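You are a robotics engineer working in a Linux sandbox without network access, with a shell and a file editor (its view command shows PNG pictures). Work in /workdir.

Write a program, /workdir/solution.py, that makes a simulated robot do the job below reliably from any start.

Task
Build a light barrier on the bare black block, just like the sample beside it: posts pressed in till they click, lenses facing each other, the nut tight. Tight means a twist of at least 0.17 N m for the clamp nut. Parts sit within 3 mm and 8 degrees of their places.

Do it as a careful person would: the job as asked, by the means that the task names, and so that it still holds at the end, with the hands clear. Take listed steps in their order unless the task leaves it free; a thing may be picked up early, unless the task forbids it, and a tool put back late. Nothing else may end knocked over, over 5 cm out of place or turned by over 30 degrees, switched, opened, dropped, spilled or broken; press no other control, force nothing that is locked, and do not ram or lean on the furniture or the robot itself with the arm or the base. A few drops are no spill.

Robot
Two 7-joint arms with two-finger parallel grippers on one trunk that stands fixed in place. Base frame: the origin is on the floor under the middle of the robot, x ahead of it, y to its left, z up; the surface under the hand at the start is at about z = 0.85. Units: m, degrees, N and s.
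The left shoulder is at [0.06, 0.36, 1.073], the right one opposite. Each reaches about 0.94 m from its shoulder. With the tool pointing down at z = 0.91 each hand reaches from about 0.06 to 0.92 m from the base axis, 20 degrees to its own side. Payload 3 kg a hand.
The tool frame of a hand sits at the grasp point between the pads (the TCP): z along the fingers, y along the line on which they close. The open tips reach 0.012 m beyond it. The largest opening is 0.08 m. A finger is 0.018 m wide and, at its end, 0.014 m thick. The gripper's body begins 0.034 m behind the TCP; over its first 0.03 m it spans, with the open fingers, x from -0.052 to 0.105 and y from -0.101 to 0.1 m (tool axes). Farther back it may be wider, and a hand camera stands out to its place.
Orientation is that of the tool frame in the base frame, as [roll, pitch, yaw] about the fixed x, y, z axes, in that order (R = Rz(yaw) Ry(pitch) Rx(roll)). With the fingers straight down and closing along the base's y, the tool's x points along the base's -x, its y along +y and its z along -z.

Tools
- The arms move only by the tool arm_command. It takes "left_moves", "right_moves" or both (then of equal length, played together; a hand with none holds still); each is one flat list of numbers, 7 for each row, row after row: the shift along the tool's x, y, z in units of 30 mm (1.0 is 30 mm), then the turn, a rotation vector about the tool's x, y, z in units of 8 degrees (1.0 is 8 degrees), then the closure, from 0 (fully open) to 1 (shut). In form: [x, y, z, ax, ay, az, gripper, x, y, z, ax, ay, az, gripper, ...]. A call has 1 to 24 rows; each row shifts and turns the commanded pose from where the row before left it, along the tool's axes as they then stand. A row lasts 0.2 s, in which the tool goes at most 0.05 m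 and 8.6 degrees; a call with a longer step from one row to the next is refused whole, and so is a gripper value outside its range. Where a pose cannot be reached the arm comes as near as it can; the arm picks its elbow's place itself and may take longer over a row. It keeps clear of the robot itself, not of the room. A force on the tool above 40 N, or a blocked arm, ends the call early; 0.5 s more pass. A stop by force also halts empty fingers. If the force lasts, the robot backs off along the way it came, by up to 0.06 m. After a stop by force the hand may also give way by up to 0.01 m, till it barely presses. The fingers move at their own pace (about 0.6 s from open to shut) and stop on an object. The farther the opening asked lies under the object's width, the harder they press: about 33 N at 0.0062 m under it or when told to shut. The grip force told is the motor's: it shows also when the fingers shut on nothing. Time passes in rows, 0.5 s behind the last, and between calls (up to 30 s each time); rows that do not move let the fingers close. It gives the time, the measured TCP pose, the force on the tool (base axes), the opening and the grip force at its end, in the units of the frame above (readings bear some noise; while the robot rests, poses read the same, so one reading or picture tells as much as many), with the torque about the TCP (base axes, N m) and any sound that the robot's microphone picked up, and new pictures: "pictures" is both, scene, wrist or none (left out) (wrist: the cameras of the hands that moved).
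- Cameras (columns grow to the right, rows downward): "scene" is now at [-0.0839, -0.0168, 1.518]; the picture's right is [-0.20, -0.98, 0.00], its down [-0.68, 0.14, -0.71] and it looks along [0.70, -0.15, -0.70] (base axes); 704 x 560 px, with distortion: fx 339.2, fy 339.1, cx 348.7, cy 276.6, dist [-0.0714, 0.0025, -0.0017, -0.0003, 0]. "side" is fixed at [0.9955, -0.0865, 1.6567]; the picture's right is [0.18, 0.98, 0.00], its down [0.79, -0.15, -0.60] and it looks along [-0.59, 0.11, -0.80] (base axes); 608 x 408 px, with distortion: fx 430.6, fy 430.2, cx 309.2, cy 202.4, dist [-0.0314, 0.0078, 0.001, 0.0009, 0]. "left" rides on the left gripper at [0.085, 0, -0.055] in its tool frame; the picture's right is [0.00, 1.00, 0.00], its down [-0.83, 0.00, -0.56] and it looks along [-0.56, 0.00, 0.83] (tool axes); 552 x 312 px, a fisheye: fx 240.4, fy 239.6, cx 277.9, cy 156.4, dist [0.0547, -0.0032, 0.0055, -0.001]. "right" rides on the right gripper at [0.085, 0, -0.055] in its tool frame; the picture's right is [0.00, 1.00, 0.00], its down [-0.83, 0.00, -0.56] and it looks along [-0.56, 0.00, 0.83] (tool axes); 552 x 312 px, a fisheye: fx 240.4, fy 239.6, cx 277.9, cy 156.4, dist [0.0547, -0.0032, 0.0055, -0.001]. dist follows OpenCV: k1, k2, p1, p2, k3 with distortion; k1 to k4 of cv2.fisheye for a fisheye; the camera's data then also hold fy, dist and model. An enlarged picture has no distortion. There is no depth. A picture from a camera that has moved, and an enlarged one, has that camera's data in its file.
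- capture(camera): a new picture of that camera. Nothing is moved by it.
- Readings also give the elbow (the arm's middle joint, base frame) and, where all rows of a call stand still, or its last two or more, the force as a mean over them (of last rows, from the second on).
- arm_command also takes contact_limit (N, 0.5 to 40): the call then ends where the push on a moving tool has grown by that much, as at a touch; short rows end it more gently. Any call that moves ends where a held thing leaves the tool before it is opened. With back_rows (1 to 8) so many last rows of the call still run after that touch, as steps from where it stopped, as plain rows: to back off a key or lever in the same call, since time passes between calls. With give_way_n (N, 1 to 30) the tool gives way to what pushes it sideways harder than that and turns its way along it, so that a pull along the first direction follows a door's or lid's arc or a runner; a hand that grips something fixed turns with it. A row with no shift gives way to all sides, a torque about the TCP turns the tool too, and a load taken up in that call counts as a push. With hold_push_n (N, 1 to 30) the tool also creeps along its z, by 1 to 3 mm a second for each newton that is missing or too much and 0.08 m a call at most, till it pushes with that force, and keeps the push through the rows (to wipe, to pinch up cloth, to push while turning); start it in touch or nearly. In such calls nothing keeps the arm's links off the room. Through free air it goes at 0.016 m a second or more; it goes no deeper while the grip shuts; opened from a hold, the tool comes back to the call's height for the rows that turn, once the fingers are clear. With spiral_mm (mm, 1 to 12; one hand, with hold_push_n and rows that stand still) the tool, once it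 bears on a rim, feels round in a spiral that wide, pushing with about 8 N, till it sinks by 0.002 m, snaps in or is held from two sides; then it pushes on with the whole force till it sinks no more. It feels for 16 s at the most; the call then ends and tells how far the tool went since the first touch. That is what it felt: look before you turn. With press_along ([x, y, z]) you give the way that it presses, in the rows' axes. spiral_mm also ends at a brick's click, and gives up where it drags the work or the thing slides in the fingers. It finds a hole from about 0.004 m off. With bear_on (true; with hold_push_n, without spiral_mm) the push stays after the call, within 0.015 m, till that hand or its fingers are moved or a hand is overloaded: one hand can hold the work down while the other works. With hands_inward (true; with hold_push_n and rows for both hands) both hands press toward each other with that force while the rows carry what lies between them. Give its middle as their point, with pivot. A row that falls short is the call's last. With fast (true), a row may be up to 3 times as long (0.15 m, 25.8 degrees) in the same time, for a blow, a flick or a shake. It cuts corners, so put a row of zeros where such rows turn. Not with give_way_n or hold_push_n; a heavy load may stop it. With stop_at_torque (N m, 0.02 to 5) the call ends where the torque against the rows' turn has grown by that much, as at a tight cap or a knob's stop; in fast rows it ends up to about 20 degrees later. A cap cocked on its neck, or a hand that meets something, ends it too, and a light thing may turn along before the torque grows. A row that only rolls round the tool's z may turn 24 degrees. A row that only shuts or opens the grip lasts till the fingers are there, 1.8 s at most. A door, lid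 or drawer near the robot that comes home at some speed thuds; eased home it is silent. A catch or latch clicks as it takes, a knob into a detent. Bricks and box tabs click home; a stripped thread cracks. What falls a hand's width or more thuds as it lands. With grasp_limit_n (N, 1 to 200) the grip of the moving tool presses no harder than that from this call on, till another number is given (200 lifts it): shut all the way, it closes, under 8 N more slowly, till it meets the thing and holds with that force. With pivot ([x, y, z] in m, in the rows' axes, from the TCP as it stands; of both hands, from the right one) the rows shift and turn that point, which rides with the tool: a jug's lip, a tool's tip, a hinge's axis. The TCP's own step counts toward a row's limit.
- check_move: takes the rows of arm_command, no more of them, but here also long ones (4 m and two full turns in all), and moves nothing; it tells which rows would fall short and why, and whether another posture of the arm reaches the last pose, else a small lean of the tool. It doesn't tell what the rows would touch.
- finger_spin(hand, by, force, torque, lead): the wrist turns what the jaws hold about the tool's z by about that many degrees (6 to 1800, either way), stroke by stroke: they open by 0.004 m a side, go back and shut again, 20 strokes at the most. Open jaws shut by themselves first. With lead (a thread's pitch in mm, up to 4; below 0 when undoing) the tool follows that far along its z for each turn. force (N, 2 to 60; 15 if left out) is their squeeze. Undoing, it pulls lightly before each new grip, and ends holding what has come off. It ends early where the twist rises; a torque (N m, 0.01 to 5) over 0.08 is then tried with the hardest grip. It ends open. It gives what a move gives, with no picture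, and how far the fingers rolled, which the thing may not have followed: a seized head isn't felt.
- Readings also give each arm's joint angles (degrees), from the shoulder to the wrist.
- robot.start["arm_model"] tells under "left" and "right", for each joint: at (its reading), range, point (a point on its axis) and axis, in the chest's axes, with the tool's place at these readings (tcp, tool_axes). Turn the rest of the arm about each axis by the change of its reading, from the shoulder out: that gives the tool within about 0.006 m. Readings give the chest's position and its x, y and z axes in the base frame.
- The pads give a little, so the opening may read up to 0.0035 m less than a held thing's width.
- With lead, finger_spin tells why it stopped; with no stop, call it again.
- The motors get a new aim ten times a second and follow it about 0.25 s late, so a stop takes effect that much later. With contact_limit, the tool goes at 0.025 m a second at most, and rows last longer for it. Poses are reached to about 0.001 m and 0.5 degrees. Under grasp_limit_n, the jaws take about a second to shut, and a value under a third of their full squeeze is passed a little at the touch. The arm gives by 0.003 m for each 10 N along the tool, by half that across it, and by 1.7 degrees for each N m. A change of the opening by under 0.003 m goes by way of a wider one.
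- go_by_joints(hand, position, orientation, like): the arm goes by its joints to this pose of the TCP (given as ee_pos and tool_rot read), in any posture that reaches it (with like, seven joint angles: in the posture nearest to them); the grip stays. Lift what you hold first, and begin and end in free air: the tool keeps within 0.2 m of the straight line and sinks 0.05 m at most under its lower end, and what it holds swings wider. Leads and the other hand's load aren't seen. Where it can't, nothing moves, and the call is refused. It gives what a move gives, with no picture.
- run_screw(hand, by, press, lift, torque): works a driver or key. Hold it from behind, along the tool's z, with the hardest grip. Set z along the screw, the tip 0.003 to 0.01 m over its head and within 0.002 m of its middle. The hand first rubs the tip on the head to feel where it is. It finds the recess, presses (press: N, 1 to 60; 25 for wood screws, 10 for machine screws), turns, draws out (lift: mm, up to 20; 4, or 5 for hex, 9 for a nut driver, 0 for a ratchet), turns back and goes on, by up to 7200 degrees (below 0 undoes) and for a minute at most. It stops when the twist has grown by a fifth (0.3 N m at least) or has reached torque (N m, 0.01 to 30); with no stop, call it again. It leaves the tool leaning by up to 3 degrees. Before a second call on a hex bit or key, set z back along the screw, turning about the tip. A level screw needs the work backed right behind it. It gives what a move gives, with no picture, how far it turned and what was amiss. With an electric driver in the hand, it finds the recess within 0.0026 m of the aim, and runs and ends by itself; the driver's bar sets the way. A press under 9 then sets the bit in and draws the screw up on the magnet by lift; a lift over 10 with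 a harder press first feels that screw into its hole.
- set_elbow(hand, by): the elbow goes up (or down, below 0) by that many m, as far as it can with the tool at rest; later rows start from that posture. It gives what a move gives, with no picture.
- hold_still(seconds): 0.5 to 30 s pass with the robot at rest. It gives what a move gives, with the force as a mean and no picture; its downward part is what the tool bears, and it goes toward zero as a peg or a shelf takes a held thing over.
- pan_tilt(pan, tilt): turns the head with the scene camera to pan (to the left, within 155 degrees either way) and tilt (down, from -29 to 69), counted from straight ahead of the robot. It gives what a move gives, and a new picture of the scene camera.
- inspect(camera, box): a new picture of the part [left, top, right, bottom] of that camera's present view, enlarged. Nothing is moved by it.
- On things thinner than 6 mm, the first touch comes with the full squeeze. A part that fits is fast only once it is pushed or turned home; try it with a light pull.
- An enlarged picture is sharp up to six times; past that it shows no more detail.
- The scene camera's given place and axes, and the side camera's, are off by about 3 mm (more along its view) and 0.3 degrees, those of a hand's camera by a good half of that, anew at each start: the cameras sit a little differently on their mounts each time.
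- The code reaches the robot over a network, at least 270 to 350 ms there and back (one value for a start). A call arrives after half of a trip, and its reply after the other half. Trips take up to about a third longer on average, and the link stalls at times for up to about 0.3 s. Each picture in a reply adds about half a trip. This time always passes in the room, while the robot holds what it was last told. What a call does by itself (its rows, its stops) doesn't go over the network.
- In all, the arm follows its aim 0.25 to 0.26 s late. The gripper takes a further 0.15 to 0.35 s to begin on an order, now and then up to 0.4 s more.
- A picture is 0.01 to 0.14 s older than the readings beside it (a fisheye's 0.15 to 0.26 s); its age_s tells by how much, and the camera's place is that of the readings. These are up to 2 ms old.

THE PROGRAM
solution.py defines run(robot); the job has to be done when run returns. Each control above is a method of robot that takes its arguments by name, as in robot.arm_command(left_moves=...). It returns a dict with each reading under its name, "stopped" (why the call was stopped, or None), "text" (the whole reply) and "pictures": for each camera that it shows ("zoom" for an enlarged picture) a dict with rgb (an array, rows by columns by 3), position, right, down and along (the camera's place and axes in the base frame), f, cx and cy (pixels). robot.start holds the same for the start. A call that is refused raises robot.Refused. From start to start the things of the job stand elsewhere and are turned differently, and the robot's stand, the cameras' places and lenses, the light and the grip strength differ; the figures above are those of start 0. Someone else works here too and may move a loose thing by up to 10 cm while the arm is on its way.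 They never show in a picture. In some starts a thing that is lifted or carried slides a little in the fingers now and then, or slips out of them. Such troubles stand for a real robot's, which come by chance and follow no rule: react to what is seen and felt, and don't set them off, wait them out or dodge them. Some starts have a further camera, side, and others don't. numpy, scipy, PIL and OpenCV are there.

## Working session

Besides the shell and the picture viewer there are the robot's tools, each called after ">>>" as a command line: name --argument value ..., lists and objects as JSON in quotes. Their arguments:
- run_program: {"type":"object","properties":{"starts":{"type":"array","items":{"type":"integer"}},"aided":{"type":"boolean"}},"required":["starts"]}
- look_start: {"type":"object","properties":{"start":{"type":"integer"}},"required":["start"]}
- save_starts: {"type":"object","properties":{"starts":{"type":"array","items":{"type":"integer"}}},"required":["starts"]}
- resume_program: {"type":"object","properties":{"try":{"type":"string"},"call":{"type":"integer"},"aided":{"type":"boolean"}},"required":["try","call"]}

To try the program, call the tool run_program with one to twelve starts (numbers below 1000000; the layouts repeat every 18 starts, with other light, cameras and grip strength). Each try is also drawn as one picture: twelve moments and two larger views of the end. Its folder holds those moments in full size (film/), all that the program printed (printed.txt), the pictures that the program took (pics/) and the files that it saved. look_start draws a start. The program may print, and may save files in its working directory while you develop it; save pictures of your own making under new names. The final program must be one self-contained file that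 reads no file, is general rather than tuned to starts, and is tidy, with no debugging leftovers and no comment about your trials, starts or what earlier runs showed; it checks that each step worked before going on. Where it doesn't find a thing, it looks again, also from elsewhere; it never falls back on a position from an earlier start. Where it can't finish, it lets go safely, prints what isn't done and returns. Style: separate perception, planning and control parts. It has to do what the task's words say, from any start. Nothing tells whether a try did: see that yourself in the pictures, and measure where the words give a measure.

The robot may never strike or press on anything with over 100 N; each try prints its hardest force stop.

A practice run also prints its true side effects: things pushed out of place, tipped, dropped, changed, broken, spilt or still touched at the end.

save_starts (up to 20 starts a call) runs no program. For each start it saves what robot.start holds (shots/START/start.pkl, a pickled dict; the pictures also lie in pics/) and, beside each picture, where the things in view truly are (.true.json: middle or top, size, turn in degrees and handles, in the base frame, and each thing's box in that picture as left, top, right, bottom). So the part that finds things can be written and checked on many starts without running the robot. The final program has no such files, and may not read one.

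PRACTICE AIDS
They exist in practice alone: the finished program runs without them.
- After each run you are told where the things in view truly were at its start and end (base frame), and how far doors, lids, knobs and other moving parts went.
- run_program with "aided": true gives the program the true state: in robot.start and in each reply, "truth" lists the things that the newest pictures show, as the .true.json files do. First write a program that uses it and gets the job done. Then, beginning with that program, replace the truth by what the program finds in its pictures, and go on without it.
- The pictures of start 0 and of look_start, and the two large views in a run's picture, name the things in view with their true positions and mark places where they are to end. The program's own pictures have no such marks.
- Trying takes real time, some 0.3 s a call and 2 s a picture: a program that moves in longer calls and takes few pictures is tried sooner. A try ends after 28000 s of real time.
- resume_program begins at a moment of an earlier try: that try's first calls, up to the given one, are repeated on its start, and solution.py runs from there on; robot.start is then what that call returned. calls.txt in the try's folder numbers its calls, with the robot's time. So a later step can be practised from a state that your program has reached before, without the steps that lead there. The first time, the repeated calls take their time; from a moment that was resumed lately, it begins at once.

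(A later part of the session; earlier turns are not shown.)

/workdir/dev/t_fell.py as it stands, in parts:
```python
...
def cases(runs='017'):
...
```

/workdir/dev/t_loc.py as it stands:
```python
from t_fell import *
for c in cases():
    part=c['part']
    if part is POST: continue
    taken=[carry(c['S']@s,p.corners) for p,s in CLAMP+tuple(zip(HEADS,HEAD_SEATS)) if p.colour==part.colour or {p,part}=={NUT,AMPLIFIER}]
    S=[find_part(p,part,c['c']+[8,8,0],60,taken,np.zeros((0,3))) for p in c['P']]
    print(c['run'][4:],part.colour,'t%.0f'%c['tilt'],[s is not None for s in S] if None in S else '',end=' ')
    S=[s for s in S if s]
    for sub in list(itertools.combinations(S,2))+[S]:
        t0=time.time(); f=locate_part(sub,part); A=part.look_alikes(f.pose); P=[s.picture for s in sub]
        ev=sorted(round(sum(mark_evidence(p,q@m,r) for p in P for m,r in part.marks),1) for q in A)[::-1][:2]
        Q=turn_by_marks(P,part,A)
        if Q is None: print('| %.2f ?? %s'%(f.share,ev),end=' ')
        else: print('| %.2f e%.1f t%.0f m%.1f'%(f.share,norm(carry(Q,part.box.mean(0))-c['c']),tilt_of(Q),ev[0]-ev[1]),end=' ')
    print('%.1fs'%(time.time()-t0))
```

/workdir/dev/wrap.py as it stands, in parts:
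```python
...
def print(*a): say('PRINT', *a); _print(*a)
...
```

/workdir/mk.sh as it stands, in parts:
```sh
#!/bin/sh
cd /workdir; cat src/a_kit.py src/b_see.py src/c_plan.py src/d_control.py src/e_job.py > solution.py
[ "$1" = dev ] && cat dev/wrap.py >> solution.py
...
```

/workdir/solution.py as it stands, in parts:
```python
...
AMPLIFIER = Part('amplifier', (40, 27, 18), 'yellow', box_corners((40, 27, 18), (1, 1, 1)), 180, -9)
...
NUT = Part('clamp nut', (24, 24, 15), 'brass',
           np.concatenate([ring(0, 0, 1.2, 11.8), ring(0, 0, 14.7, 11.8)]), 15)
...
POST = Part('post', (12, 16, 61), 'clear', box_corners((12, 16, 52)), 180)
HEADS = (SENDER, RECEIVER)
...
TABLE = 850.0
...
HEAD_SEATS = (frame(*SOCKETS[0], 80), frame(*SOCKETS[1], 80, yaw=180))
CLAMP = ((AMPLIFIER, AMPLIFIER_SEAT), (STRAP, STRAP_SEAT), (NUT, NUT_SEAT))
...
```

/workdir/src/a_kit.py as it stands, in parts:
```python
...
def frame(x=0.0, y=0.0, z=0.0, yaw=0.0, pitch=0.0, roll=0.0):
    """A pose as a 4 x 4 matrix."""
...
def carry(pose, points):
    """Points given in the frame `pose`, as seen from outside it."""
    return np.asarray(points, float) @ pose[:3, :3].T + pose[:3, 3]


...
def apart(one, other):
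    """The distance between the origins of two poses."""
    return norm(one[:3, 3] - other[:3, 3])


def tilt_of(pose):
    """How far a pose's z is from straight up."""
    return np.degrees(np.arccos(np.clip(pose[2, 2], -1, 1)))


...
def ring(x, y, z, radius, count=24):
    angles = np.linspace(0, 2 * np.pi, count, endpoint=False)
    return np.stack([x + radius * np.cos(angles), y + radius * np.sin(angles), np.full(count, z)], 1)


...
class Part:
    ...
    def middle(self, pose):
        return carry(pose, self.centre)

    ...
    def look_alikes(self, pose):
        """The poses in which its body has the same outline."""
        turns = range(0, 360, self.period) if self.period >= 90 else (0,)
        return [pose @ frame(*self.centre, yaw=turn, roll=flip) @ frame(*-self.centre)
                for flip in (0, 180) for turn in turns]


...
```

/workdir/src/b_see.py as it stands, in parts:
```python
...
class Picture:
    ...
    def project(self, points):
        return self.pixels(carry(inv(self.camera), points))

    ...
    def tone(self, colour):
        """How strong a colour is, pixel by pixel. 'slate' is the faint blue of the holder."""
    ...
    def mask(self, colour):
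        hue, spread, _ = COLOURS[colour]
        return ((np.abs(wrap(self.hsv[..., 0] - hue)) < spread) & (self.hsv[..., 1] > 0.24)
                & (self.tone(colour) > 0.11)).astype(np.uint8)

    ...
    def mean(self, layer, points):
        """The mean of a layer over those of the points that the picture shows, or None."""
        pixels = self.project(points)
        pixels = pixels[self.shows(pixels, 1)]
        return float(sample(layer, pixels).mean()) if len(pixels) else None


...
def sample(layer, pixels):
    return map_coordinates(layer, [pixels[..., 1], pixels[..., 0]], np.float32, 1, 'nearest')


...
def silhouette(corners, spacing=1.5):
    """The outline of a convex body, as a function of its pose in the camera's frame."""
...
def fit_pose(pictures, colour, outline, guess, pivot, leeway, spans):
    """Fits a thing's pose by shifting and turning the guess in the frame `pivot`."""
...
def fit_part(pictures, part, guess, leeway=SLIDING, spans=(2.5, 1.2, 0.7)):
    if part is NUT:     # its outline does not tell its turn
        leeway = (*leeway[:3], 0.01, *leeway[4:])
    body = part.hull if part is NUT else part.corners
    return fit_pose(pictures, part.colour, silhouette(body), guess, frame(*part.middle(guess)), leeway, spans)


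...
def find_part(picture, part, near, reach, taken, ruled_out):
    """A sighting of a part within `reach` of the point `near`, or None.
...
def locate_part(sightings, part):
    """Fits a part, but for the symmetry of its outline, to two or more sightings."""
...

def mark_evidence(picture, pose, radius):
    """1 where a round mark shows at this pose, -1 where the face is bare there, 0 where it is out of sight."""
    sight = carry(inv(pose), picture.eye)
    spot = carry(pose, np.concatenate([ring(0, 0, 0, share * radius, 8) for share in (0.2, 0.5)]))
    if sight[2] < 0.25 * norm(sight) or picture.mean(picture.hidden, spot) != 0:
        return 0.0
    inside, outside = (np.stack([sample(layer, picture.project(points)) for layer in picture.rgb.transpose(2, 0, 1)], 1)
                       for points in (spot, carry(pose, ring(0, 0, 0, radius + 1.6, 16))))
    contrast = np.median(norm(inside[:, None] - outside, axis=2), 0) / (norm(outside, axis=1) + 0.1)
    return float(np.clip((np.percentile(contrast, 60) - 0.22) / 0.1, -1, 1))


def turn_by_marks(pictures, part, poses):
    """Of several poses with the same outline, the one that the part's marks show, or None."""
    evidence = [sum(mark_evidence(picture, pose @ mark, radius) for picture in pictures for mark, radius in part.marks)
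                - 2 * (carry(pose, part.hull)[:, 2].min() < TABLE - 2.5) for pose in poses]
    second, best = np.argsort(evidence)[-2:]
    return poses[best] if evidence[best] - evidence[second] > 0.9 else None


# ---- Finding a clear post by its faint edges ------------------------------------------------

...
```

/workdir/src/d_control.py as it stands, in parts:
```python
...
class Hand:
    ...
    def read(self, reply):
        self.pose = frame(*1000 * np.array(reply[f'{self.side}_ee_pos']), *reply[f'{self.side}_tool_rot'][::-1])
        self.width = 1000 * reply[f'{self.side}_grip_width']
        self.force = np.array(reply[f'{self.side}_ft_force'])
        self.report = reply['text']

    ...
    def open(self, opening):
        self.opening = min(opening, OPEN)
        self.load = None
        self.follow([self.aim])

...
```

```bash
cd /workdir; python3 - <<'E'
s=open('src/b_see.py').read()
s=s.replace('''    if part is NUT:     # its outline does not tell its turn
        leeway = (*leeway[:3], 0.01, *leeway[4:])
    body = part.hull if part is NUT else part.corners
    return fit_pose(pictures, part.colour, silhouette(body), guess, frame(*part.middle(guess)), leeway, spans)
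''','''    if part is NUT:     # its outline does not tell its turn
        leeway = (*leeway[:3], 0.01, *leeway[4:])
    return fit_pose(pictures, part.colour, silhouette(part.corners), guess, frame(*part.middle(guess)), leeway, spans)
''')
open('src/b_see.py','w').write(s)
E
cat > dev/t_loc2.py <<'E'
from t_fell import *
def con(p,pose,r):
    sight=carry(inv(pose),p.eye); cs=sight[2]/norm(sight)
    if cs<0.12: return None
    g=lambda pts: np.stack([sample(l,p.project(carry(pose,pts))) for l in p.rgb.transpose(2,0,1)],1)
    ins=g(np.concatenate([ring(0,0,0,s*r,12) for s in (.3,.7)])); out=g(ring(0,0,0,r+1.6,16))
    c=norm(ins[:,None]-out,axis=2)/(norm(out,axis=1)+.1)
    colour=p.mean(p.mask(part.colour),carry(pose,ring(0,0,0,.5*r,12)))
    return '%.2f:%.2f/%.2f/%.1f'%(cs,np.percentile(np.median(c,0),60),np.percentile(np.percentile(c,60,axis=1),20),colour)
R={}
for c in cases():
    part=c['part']
    if part is POST: continue
    taken=[carry(c['S']@s,p.corners) for p,s in CLAMP+tuple(zip(HEADS,HEAD_SEATS)) if p.colour==part.colour or {p,part}=={NUT,AMPLIFIER}]
    S=[find_part(p,part,c['c']+[8,8,0],60,taken,np.zeros((0,3))) for p in c['P']]
    f=locate_part(S,part); A=part.look_alikes(f.pose)
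    if part is NUT: print(f.share,[(round(tilt_of(q)),carry(q,part.hull)[:,2].min().round(1)) for q in A])
    Q=turn_by_marks(c['P'],part,A) if part is not NUT else min(A,key=lambda q:abs(tilt_of(q)-c['tilt']))
    for k,(m,r) in enumerate(part.marks):
        done=[]
        for q in [Q]+A:
            M=q@m
            if any(apart(M,d)<1 for d in done): continue
            key=(part.name[-4:],k,'true' if not done else 'bare'); done.append(M)
            if key[2]=='bare' and k==0 and part in HEADS and M[:3,2]@done[0][:3,2]>.9: key=(*key[:2],'under')
            R.setdefault(key,[]).extend(filter(None,(con(p,M,r) for p in c['P'])))
for k in sorted(R): print(k,' '.join(sorted(R[k])[:: max(len(R[k])//14,1)]))
E
SRC="a_kit b_see" timeout 500 python3 dev/t_loc2.py
```

```text
0.7444444444444445 [(2, np.float64(873.0)), (178, np.float64(877.8))]
0.7222222222222222 [(1, np.float64(850.9)), (179, np.float64(855.8))]
(' nut', 0, 'bare') 0.82:0.73/0.82/1.0 0.85:0.72/0.80/1.0 0.90:0.82/0.77/0.7
(' nut', 0, 'true') 0.86:0.66/0.59/1.0 0.87:0.79/0.76/1.0 0.89:0.81/0.60/1.0
(' nut', 1, 'bare') 0.86:0.39/0.19/1.0 0.87:0.61/0.13/1.0 0.89:0.10/0.07/1.0
(' nut', 1, 'true') 0.81:0.84/0.83/1.0 0.84:0.83/0.80/1.0 0.89:0.83/0.80/0.7
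('fier', 0, 'bare') 0.49:0.05/0.05/1.0 0.55:0.03/0.02/1.0 0.76:0.00/0.00/1.0 0.78:0.01/0.01/1.0 0.79:0.01/0.01/1.0 0.82:0.01/0.01/1.0 0.82:0.02/0.01/1.0 0.84:0.01/0.01/1.0 0.87:0.01/0.01/1.0 0.87:0.01/0.01/1.0 0.87:0.01/0.01/1.0 0.89:0.00/0.00/1.0 0.89:0.02/0.02/1.0 0.89:0.03/0.03/1.0
('fier', 0, 'true') 0.78:0.33/0.32/0.0 0.79:0.38/0.37/0.0 0.80:0.31/0.31/0.0 0.81:0.39/0.38/0.0 0.81:0.41/0.38/0.1 0.83:0.34/0.33/0.1 0.84:0.31/0.30/0.0 0.85:0.42/0.35/0.0 0.87:0.29/0.29/0.0 0.91:0.43/0.33/0.3 0.92:0.43/0.32/0.0 0.93:0.45/0.34/0.1
('fier', 1, 'bare') 0.27:0.06/0.05/1.0 0.30:0.04/0.04/1.0 0.39:0.03/0.03/1.0
('fier', 1, 'true') 0.18:0.42/0.46/0.0 0.29:0.70/0.61/0.0 0.39:0.27/0.24/0.5 0.43:0.71/0.60/0.0 0.46:0.42/0.29/0.0
('head', 0, 'bare') 0.13:0.10/0.10/0.3 0.17:0.10/0.10/0.4 0.25:0.17/0.17/1.0 0.28:0.14/0.13/1.0 0.32:0.19/0.17/1.0 0.37:0.07/0.07/1.0 0.39:0.05/0.05/1.0 0.41:0.18/0.16/1.0 0.43:0.15/0.14/1.0 0.45:0.15/0.14/1.0 0.49:0.14/0.13/1.0 0.51:0.03/0.03/1.0 0.79:0.02/0.02/1.0 0.82:0.04/0.03/1.0 0.85:0.04/0.03/1.0 0.89:0.07/0.07/1.0 0.92:0.02/0.02/1.0
('head', 0, 'true') 0.16:0.25/0.18/0.0 0.21:0.90/0.36/0.0 0.21:1.13/0.49/0.0 0.22:0.45/0.32/0.0 0.24:0.47/0.28/0.2 0.27:0.77/0.32/0.0 0.28:0.84/0.34/0.0 0.31:1.29/0.50/0.0 0.37:0.86/0.62/0.0 0.39:0.83/0.51/0.0 0.50:0.55/0.41/0.0 0.53:1.96/1.45/0.0
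('head', 0, 'under') 0.16:0.16/0.13/1.0 0.20:0.21/0.17/1.0 0.21:0.20/0.21/0.6 0.22:0.12/0.12/1.0 0.24:0.15/0.13/1.0 0.26:0.55/0.47/0.0 0.28:0.17/0.15/1.0 0.30:0.40/0.49/0.0 0.38:0.13/0.11/1.0 0.38:0.42/0.38/0.0 0.52:0.21/0.19/1.0 0.53:0.29/0.20/1.0
('head', 1, 'bare') 0.13:0.15/0.13/1.0 0.37:0.05/0.04/1.0 0.52:0.02/0.02/1.0 0.78:0.01/0.01/1.0 0.79:0.01/0.01/1.0 0.81:0.01/0.01/1.0 0.82:0.02/0.02/1.0 0.85:0.02/0.02/1.0 0.85:0.03/0.03/1.0 0.86:0.02/0.02/1.0 0.86:0.02/0.02/1.0 0.87:0.01/0.01/1.0 0.89:0.01/0.01/1.0 0.89:0.02/0.02/1.0 0.89:0.02/0.02/1.0
('head', 1, 'true') 0.22:0.16/0.13/1.0 0.33:0.23/0.20/1.0 0.38:0.26/0.21/1.0 0.79:0.63/0.58/1.0 0.80:0.51/0.42/1.0 0.84:0.54/0.49/0.9 0.86:0.54/0.49/1.0 0.87:0.57/0.43/1.0 0.90:0.62/0.57/1.0
```

```bash
cd /workdir; python3 - <<'E'
s=open('src/b_see.py').read()
a=s.index('def mark_evidence('); b=s.index('# ---- Finding a clear post')
s=s[:a]+'''def mark_evidence(picture, part, pose, radius):
    """1 where a round mark shows at this pose, -1 where the face is bare there, 0 where it is out of sight."""
    sight = carry(inv(pose), picture.eye)
    spot = np.concatenate([ring(0, 0, 0, share * radius, 12) for share in (0.3, 0.6)])
    inside, outside = (picture.project(carry(pose, points)) for points in (spot, ring(0, 0, 0, radius + 1.5)))
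    coloured = picture.mask(part.colour)
    face = outside[sample(coloured, outside) > 0.9]
    if len(face) < 5 or sample(picture.hidden, inside).any():
        return 0.0
    light = picture.tone('light')
    odd = (sample(coloured, inside) < 0.5) | (np.abs(sample(light, inside) / np.median(sample(light, face)) - 1) > 0.17)
    return float(np.clip((odd.mean() - 0.45) / 0.3, -1, 1) * np.clip((sight[2] / norm(sight) - 0.15) / 0.15, 0, 1))


def support_evidence(part, pose):
    """Speaks for a pose that rests on the table or at the level of the block, and against one under the table."""
    height = carry(pose, part.hull)[:, 2].min() - TABLE
    return -2 if height < -2.5 else int(min(abs(height), abs(height - BLOCK[1, 2])) < 2)


def turn_by_marks(pictures, part, poses):
    """Of several poses with the same outline, the one that the part's marks show, or None."""
    evidence = [support_evidence(part, pose) + sum(mark_evidence(picture, part, pose @ mark, radius)
                                                   for picture in pictures for mark, radius in part.marks)
                for pose in poses]
    second, best = np.argsort(evidence)[-2:]
    return poses[best] if evidence[best] - evidence[second] > 0.9 else None


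'''+s[b:]
open('src/b_see.py','w').write(s)
E
sed -i 's/sum(mark_evidence(p,q@m,r) for p in P for m,r in part.marks)/support_evidence(part,q)+sum(mark_evidence(p,part,q@m,r) for p in P for m,r in part.marks)/' dev/t_loc.py
SRC="a_kit b_see" timeout 500 python3 dev/t_loc.py
```

```text
start11 red t90  | 0.88 ?? [1.6, 1.0] | 0.95 ?? [0.2, 0.2] | 0.91 e1.0 t89 m1.0 | 0.87 e0.9 t90 m1.0 0.8s
start11 blue t0  | 0.95 ?? [1.0, 1.0] | 0.87 ?? [1.0, 1.0] | 0.83 ?? [1.0, 1.0] | 0.88 e0.4 t0 m1.0 0.8s
start11 yellow t0  | 0.99 e0.5 t1 m2.0 | 0.86 e0.4 t1 m2.0 | 0.92 e0.4 t1 m2.0 | 0.88 e0.4 t0 m3.0 0.5s
start11 brass t180  | 0.57 ?? [2.0, 2.0] | 0.66 ?? [2.0, 2.0] | 0.78 e0.5 t176 m1.0 | 0.76 e0.7 t178 m1.3 0.4s
start12 red t90  | 0.82 e0.8 t89 m1.3 | 0.89 e0.9 t89 m1.7 | 0.87 e0.6 t90 m1.3 | 0.82 e0.7 t89 m2.2 0.9s
start12 yellow t0  | 0.82 e0.7 t1 m2.0 | 0.88 e0.7 t0 m2.0 | 0.87 e0.8 t1 m2.0 | 0.86 e0.7 t0 m3.0 0.8s
start13 red t90  | 0.89 e0.7 t92 m1.3 | 0.88 e1.0 t91 m2.0 | 0.89 e1.1 t89 m1.5 | 0.90 e0.8 t90 m2.4 1.1s
start13 blue t0  | 0.71 e0.3 t1 m1.7 | 0.84 e0.2 t0 m1.6 | 0.86 ?? [1.8, 1.0] | 0.77 e0.3 t0 m2.4 1.1s
start13 yellow t0  | 0.88 e0.8 t0 m2.0 | 0.95 ?? [1.0, 1.0] | 0.95 e0.9 t1 m2.0 | 0.92 e1.0 t1 m3.0 0.8s
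start17 red t0  | 0.88 e0.5 t0 m1.5 | 0.97 e0.6 t0 m1.2 | 0.93 ?? [1.4, 1.0] | 0.92 e0.5 t0 m1.7 1.3s
start17 blue t180  | 0.87 e1.0 t180 m1.4 | 0.86 ?? [3.4, 3.0] | 0.93 e1.0 t180 m1.0 | 0.86 e1.0 t180 m1.4 1.1s
start17 yellow t90  | 0.84 e1.3 t91 m1.0 | 0.76 ?? [2.0, 2.0] | 0.89 e1.1 t90 m1.0 | 0.84 e1.2 t90 m1.0 0.7s
start9 red t0  | 0.95 ?? [1.0, 1.0] | 0.72 ?? [1.0, 0.3] | 0.89 ?? [1.0, 1.0] | 0.90 e0.6 t0 m1.0 1.0s
start9 blue t180  | 0.79 e1.1 t179 m1.0 | 0.83 e1.3 t179 m1.0 | 0.88 ?? [3.1, 3.0] | 0.83 e1.1 t179 m1.1 0.8s
start9 yellow t0  | 0.85 e0.7 t0 m2.0 | 0.92 e0.7 t1 m2.0 | 0.92 e0.8 t1 m2.0 | 0.90 e0.7 t0 m3.0 0.5s
start9 brass t0  | 0.51 e2.4 t42 m1.9 | 0.78 e1.5 t8 m2.5 | 0.91 e1.5 t1 m2.0 | 0.73 e1.5 t1 m3.2 0.6s
```

```bash
cd /workdir && ls -la . src dev old && cat mk.sh && wc -l src/*.py dev/*.py
```

```text
.:
total 124
drwxr-xr-x  9 agent agent  4096 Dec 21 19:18 .
drwxr-xr-x 22 root  root   4096 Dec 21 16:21 ..
drwxr-xr-x  2 agent agent  4096 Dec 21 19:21 dev
-rwxr-xr-x  1 agent agent   235 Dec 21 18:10 mk.sh
drwxr-xr-x  3 agent agent  4096 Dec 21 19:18 old
drwxr-xr-x  2 agent agent  4096 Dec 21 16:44 pics
drwxr-xr-x 36 agent agent  4096 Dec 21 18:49 runs
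drwxr-xr-x 20 agent agent  4096 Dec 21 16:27 shots
-rw-r--r--  1 agent agent 78663 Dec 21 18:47 solution.py
drwxr-xr-x  2 agent agent  4096 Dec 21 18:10 src
drwxr-xr-x  3 agent agent  4096 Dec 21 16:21 start0

dev:
total 168
drwxr-xr-x 2 agent agent 4096 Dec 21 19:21 .
drwxr-xr-x 9 agent agent 4096 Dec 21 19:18 ..
-rw-r--r-- 1 agent agent 2469 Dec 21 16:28 base.py
-rw-r--r-- 1 agent agent 4239 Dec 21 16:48 base2.py
-rw-r--r-- 1 agent agent  648 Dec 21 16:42 cam0.pkl
-rw-r--r-- 1 agent agent  455 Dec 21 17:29 data.py
-rw-r--r-- 1 agent agent 1329 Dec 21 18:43 ev.py
-rw-r--r-- 1 agent agent 1332 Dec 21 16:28 ex1.py
-rw-r--r-- 1 agent agent 1607 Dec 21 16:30 ex2.py
-rw-r--r-- 1 agent agent 2425 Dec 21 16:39 ex3.py
-rw-r--r-- 1 agent agent  867 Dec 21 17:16 ex4.py
-rw-r--r-- 1 agent agent 2087 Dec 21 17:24 ex5.py
-rw-r--r-- 1 agent agent 1035 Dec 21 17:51 ex6.py
-rw-r--r-- 1 agent agent 2607 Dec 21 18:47 ex7.py
-rw-r--r-- 1 agent agent 4323 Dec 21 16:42 meas.py
-rw-r--r-- 1 agent agent  890 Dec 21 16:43 meas2.py
-rw-r--r-- 1 agent agent 2214 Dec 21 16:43 meas3.py
-rw-r--r-- 1 agent agent 2241 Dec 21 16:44 meas4.py
-rw-r--r-- 1 agent agent  620 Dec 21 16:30 mont.py
-rw-r--r-- 1 agent agent 1342 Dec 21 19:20 off.py
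-rw-r--r-- 1 agent agent 1315 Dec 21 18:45 rec.py
-rw-r--r-- 1 agent agent  752 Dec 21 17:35 t2.py
-rw-r--r-- 1 agent agent 1081 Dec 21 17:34 t3.py
-rw-r--r-- 1 agent agent  588 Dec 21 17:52 t4.py
-rw-r--r-- 1 agent agent  850 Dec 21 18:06 t5.py
-rw-r--r-- 1 agent agent 1248 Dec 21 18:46 t6.py
-rw-r--r-- 1 agent agent  451 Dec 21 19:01 t_cal.py
-rw-r--r-- 1 agent agent 1466 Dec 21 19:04 t_fell.py
-rw-r--r-- 1 agent agent 1005 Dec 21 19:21 t_loc.py
-rw-r--r-- 1 agent agent 1639 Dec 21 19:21 t_loc2.py
-rw-r--r-- 1 agent agent 1257 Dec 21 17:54 t_map.py
-rw-r--r-- 1 agent agent 2649 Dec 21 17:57 t_plan.py
-rw-r--r-- 1 agent agent 5617 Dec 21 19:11 t_post.py
-rw-r--r-- 1 agent agent  792 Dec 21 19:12 t_post2.py
-rw-r--r-- 1 agent agent 1513 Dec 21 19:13 t_post3.py
-rw-r--r-- 1 agent agent 3106 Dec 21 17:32 t_see.py
-rw-r--r-- 1 agent agent 1957 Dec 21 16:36 tri.py
-rw-r--r-- 1 agent agent 5016 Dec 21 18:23 wrap.py

old:
total 12
drwxr-xr-x 3 agent agent 4096 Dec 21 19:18 .
drwxr-xr-x 9 agent agent 4096 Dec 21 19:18 ..
drwxr-xr-x 2 agent agent 4096 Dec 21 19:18 src_016

src:
total 100
drwxr-xr-x 2 agent agent  4096 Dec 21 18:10 .
drwxr-xr-x 9 agent agent  4096 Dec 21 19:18 ..
-rw-r--r-- 1 agent agent  8011 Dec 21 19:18 a_kit.py
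-rw-r--r-- 1 agent agent 33786 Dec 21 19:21 b_see.py
-rw-r--r-- 1 agent agent 18527 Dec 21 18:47 c_plan.py
-rw-r--r-- 1 agent agent  4742 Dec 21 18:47 d_control.py
-rw-r--r-- 1 agent agent 17575 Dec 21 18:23 e_job.py
#!/bin/sh
cd /workdir; cat src/a_kit.py src/b_see.py src/c_plan.py src/d_control.py src/e_job.py > solution.py
[ "$1" = dev ] && cat dev/wrap.py >> solution.py
python3 -m py_compile solution.py && wc -l solution.py; rm -rf __pycache__
   210 src/a_kit.py
   668 src/b_see.py
   397 src/c_plan.py
    98 src/d_control.py
   394 src/e_job.py
    59 dev/base.py
    82 dev/base2.py
    14 dev/data.py
    19 dev/ev.py
    25 dev/ex1.py
    32 dev/ex2.py
    47 dev/ex3.py
    11 dev/ex4.py
    37 dev/ex5.py
    20 dev/ex6.py
    42 dev/ex7.py
    75 dev/meas.py
    12 dev/meas2.py
    41 dev/meas3.py
    30 dev/meas4.py
    14 dev/mont.py
    18 dev/off.py
    22 dev/rec.py
    14 dev/t2.py
    21 dev/t3.py
    11 dev/t4.py
    12 dev/t5.py
    17 dev/t6.py
     6 dev/t_cal.py
    22 dev/t_fell.py
    15 dev/t_loc.py
    27 dev/t_loc2.py
    19 dev/t_map.py
    46 dev/t_plan.py
    80 dev/t_post.py
    12 dev/t_post2.py
    21 dev/t_post3.py
    44 dev/t_see.py
    29 dev/tri.py
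    82 dev/wrap.py
  2845 total
```

```bash
cd /workdir && cat src/a_kit.py
```

```text
"""Builds the light barrier on the bare block after the sample beside it.

The file has five parts: the drawing of the kit, perception, planning, control and the job.
Lengths are in mm and angles in degrees; only the calls to the robot use metres.
"""
import functools
import itertools
from dataclasses import dataclass, field

import cv2
import numpy as np
from numpy.linalg import inv, norm
from scipy.ndimage import map_coordinates
from scipy.spatial.transform import Rotation


class Trouble(Exception):
    """A step did not work."""


# ======================================================================================
# Geometry and the drawing of the kit
# ======================================================================================

def frame(x=0.0, y=0.0, z=0.0, yaw=0.0, pitch=0.0, roll=0.0):
    """A pose as a 4 x 4 matrix."""
    pose = np.eye(4)
    if yaw or pitch or roll:
        pose[:3, :3] = Rotation.from_euler('xyz', [roll, pitch, yaw], degrees=True).as_matrix()
    pose[:3, 3] = x, y, z
    return pose


def frames(places, rotations):
    """Many poses at once."""
    poses = np.tile(np.eye(4), (len(places), 1, 1))
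    poses[:, :3, :3], poses[:, :3, 3] = rotations.as_matrix(), places
    return poses


def carry(pose, points):
    """Points given in the frame `pose`, as seen from outside it."""
    return np.asarray(points, float) @ pose[:3, :3].T + pose[:3, 3]


def wrap(angle, period=360.0):
    return (angle + period / 2) % period - period / 2


def yaw_of(pose):
    return np.degrees(np.arctan2(pose[1, 0], pose[0, 0]))


def apart(one, other):
    """The distance between the origins of two poses."""
    return norm(one[:3, 3] - other[:3, 3])


def tilt_of(pose):
    """How far a pose's z is from straight up."""
    return np.degrees(np.arccos(np.clip(pose[2, 2], -1, 1)))


def twist(one, other):
    """The angle between two poses."""
    return np.degrees(Rotation.from_matrix(one[:3, :3].T @ other[:3, :3]).magnitude())


def raised(pose, height):
    return frame(z=height) @ pose


def around(point, radius):
    """The square of the table round a point, as the ranges of x and y."""
    return tuple((at - radius, at + radius) for at in point[:2])


def grid(xs, ys, zs):
    return np.array(list(itertools.product(xs, ys, zs)), float)


def column(x, y, top, length, width, bottom=0.0):
    """An upright box, as its (low, high) corners."""
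    return np.array([(x - length / 2, y - width / 2, bottom), (x + length / 2, y + width / 2, top)])


def corners_of(box):
    return grid(*zip(*box))


def edges_of(box):
    return np.array([(one, other) for one, other in itertools.combinations(corners_of(box), 2)
                     if (one != other).sum() == 1])


def bevelled(size, bevel):
    """The corners of a bevelled box that stands on its origin."""
    signs = grid((-1, 1), (-1, 1), (-1, 1))
    half = np.array(size) / 2
    faces = [signs * (half - np.array(bevel) * (np.arange(3) != axis)) for axis in range(3)]
    return np.concatenate(faces) + [0, 0, half[2]]


def ring(x, y, z, radius, count=24):
    angles = np.linspace(0, 2 * np.pi, count, endpoint=False)
    return np.stack([x + radius * np.cos(angles), y + radius * np.sin(angles), np.full(count, z)], 1)


TABLE = 850.0

# The six ways to lay a box down. The first is upright, the last upside down.
FACES = (frame(), frame(roll=90), frame(roll=-90), frame(pitch=90), frame(pitch=-90), frame(roll=180))


def face_of(pose):
    """The number of the face that is most nearly underneath."""
    return int(np.argmax([face[2, :3] @ pose[2, :3] for face in FACES]))


@dataclass(frozen=True, eq=False)
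class Part:
    """A loose part. Its origin is the middle of its underside."""
    name: str
    colour: str
    corners: np.ndarray     # of its body
    period: float           # its outline repeats after this turn
    core: tuple             # the point that the pads should have between them
    nose: np.ndarray        # the corners of a lens, a gland, a hub or a tenon
    marks: tuple = ()       # (pose, radius) of round spots that stand out from a face; z points out of it

    def hull(self):
        return np.concatenate([self.corners, self.nose])

    def box(self):
        return np.array([self.hull.min(0), self.hull.max(0)])

    def centre(self):
        """The middle of its body."""
        return (self.corners.min(0) + self.corners.max(0)) / 2

    def middle(self, pose):
        return carry(pose, self.centre)

    def resting(self, pose):
        """This pose, moved up or down till the part touches the table."""
        return raised(pose, TABLE - carry(pose, self.hull)[:, 2].min())

    def laid(self, turn, spot=(0, 0), yaw=0):
        """The pose of the part, turned by `turn` and then by `yaw`, on a spot of the table."""
        return self.resting(frame(*spot[:2], 0, yaw) @ turn @ frame(*-self.centre))

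    def levelled(self, pose):
        """The nearest pose in which the part lies flat on the table."""
        face = FACES[face_of(pose)]
        turn = pose @ inv(face)
        yaw = np.degrees(np.arctan2(turn[1, 0] - turn[0, 1], turn[0, 0] + turn[1, 1]))
        return self.laid(face, self.middle(pose), yaw)

    def look_alikes(self, pose):
        """The poses in which its body has the same outline."""
        turns = range(0, 360, self.period) if self.period >= 90 else (0,)
        return [pose @ frame(*self.centre, yaw=turn, roll=flip) @ frame(*-self.centre)
                for flip in (0, 180) for turn in turns]


def head(name, colour):
    return Part(name, colour, bevelled((16, 16, 20), (0.6, 0.6, 0.7)), 90, (0, 0, 12),
                corners_of(column(11.5, 0, 18, 7, 8, 10)), ((frame(8, 0, 14, pitch=90), 4), (frame(roll=180), 4)))


AMPLIFIER = Part('amplifier', 'yellow', bevelled((40, 27, 18), (1, 1, 1)), 180, (0, 0, 9),
                 corners_of(column(-24.5, 0, 13, 9, 8, 5)),
                 ((frame(-15.5, 8.5, 18), 1.7), (frame(-20, 0, 9, pitch=-90), 4)))
STRAP = Part('clamp strap', 'green', bevelled((63, 18, 9), (1.5, 1.5, 0)), 180, (0, 0, 4.5),
             np.zeros((0, 3)), ((frame(22.5, 0, 9), 4), (frame(22.5, 0, 0, roll=180), 4)))
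NUT = Part('clamp nut', 'brass', np.concatenate([ring(0, 0, 5, 11.8), ring(0, 0, 14.7, 11.8)]), 15, (0, 0, 9),
           ring(0, 0, 0, 7), ((frame(z=15), 3.4), (frame(roll=180), 3.4)))
POST = Part('post', 'clear', corners_of(column(0, 0, 52, 12, 16)), 180, (0, 0, 30),
            corners_of(column(0, 0, 61, 8, 8, 52)))
HEADS = SENDER, RECEIVER = head('sender head', 'red'), head('receiver head', 'blue')
COLOURED_PARTS = (AMPLIFIER, STRAP, NUT, SENDER, RECEIVER)

WORK_AREA = ((190, 960), (-370, 430))
KIT_REACH = 340             # how far from the block a loose part may lie
BLOCK = column(0, 0, 28, 130, 80)
POCKET, STUD, PIN = (-20, -18), (17, -18), (43, -18)
SOCKETS = ((-40, 22), (40, 22))
COLLAR_TOP = 46
RIMS = ((*POCKET, 34, 45.9, 32.85), (*SOCKETS[0], 37, 18.5, 22.5), (*SOCKETS[1], 37, 18.5, 22.5))
BLOCK_FITTINGS = [column(*shape, 28) for shape in (
    *RIMS, (*STUD, COLLAR_TOP, 12, 12), (*PIN, COLLAR_TOP, 12, 12), (*STUD, 68, 6, 6), (*PIN, 57, 6, 6))]
HOLDER = column(0, 0, 8, 90, 44)
HOLDER_SEATS = (frame(-24, 0, 8), frame(24, 0, 8))
HOLDER_RIMS = [(*seat[:2, 3], 20, 20, 24) for seat in HOLDER_SEATS]
HOLDER_FITTINGS = [column(*rim, 8) for rim in HOLDER_RIMS]

# Where the parts belong, in the block's frame. A lens points along its head's x.
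AMPLIFIER_SEAT = frame(*POCKET, 28)
STRAP_SEAT = frame(20.5, -18, COLLAR_TOP)
NUT_SEAT = frame(*STUD, 55)
POST_SEATS = tuple(frame(*socket, 28) for socket in SOCKETS)
HEAD_SEATS = (frame(*SOCKETS[0], 80), frame(*SOCKETS[1], 80, yaw=180))
CLAMP = ((AMPLIFIER, AMPLIFIER_SEAT), (STRAP, STRAP_SEAT), (NUT, NUT_SEAT))

# How far above its seat each part begins to engage. The nut's last stretch is its thread.
ENTRY = {AMPLIFIER: 6, STRAP: 22, NUT: 13, POST: 9, SENDER: 9, RECEIVER: 9}
THREAD_LENGTH = 6
```

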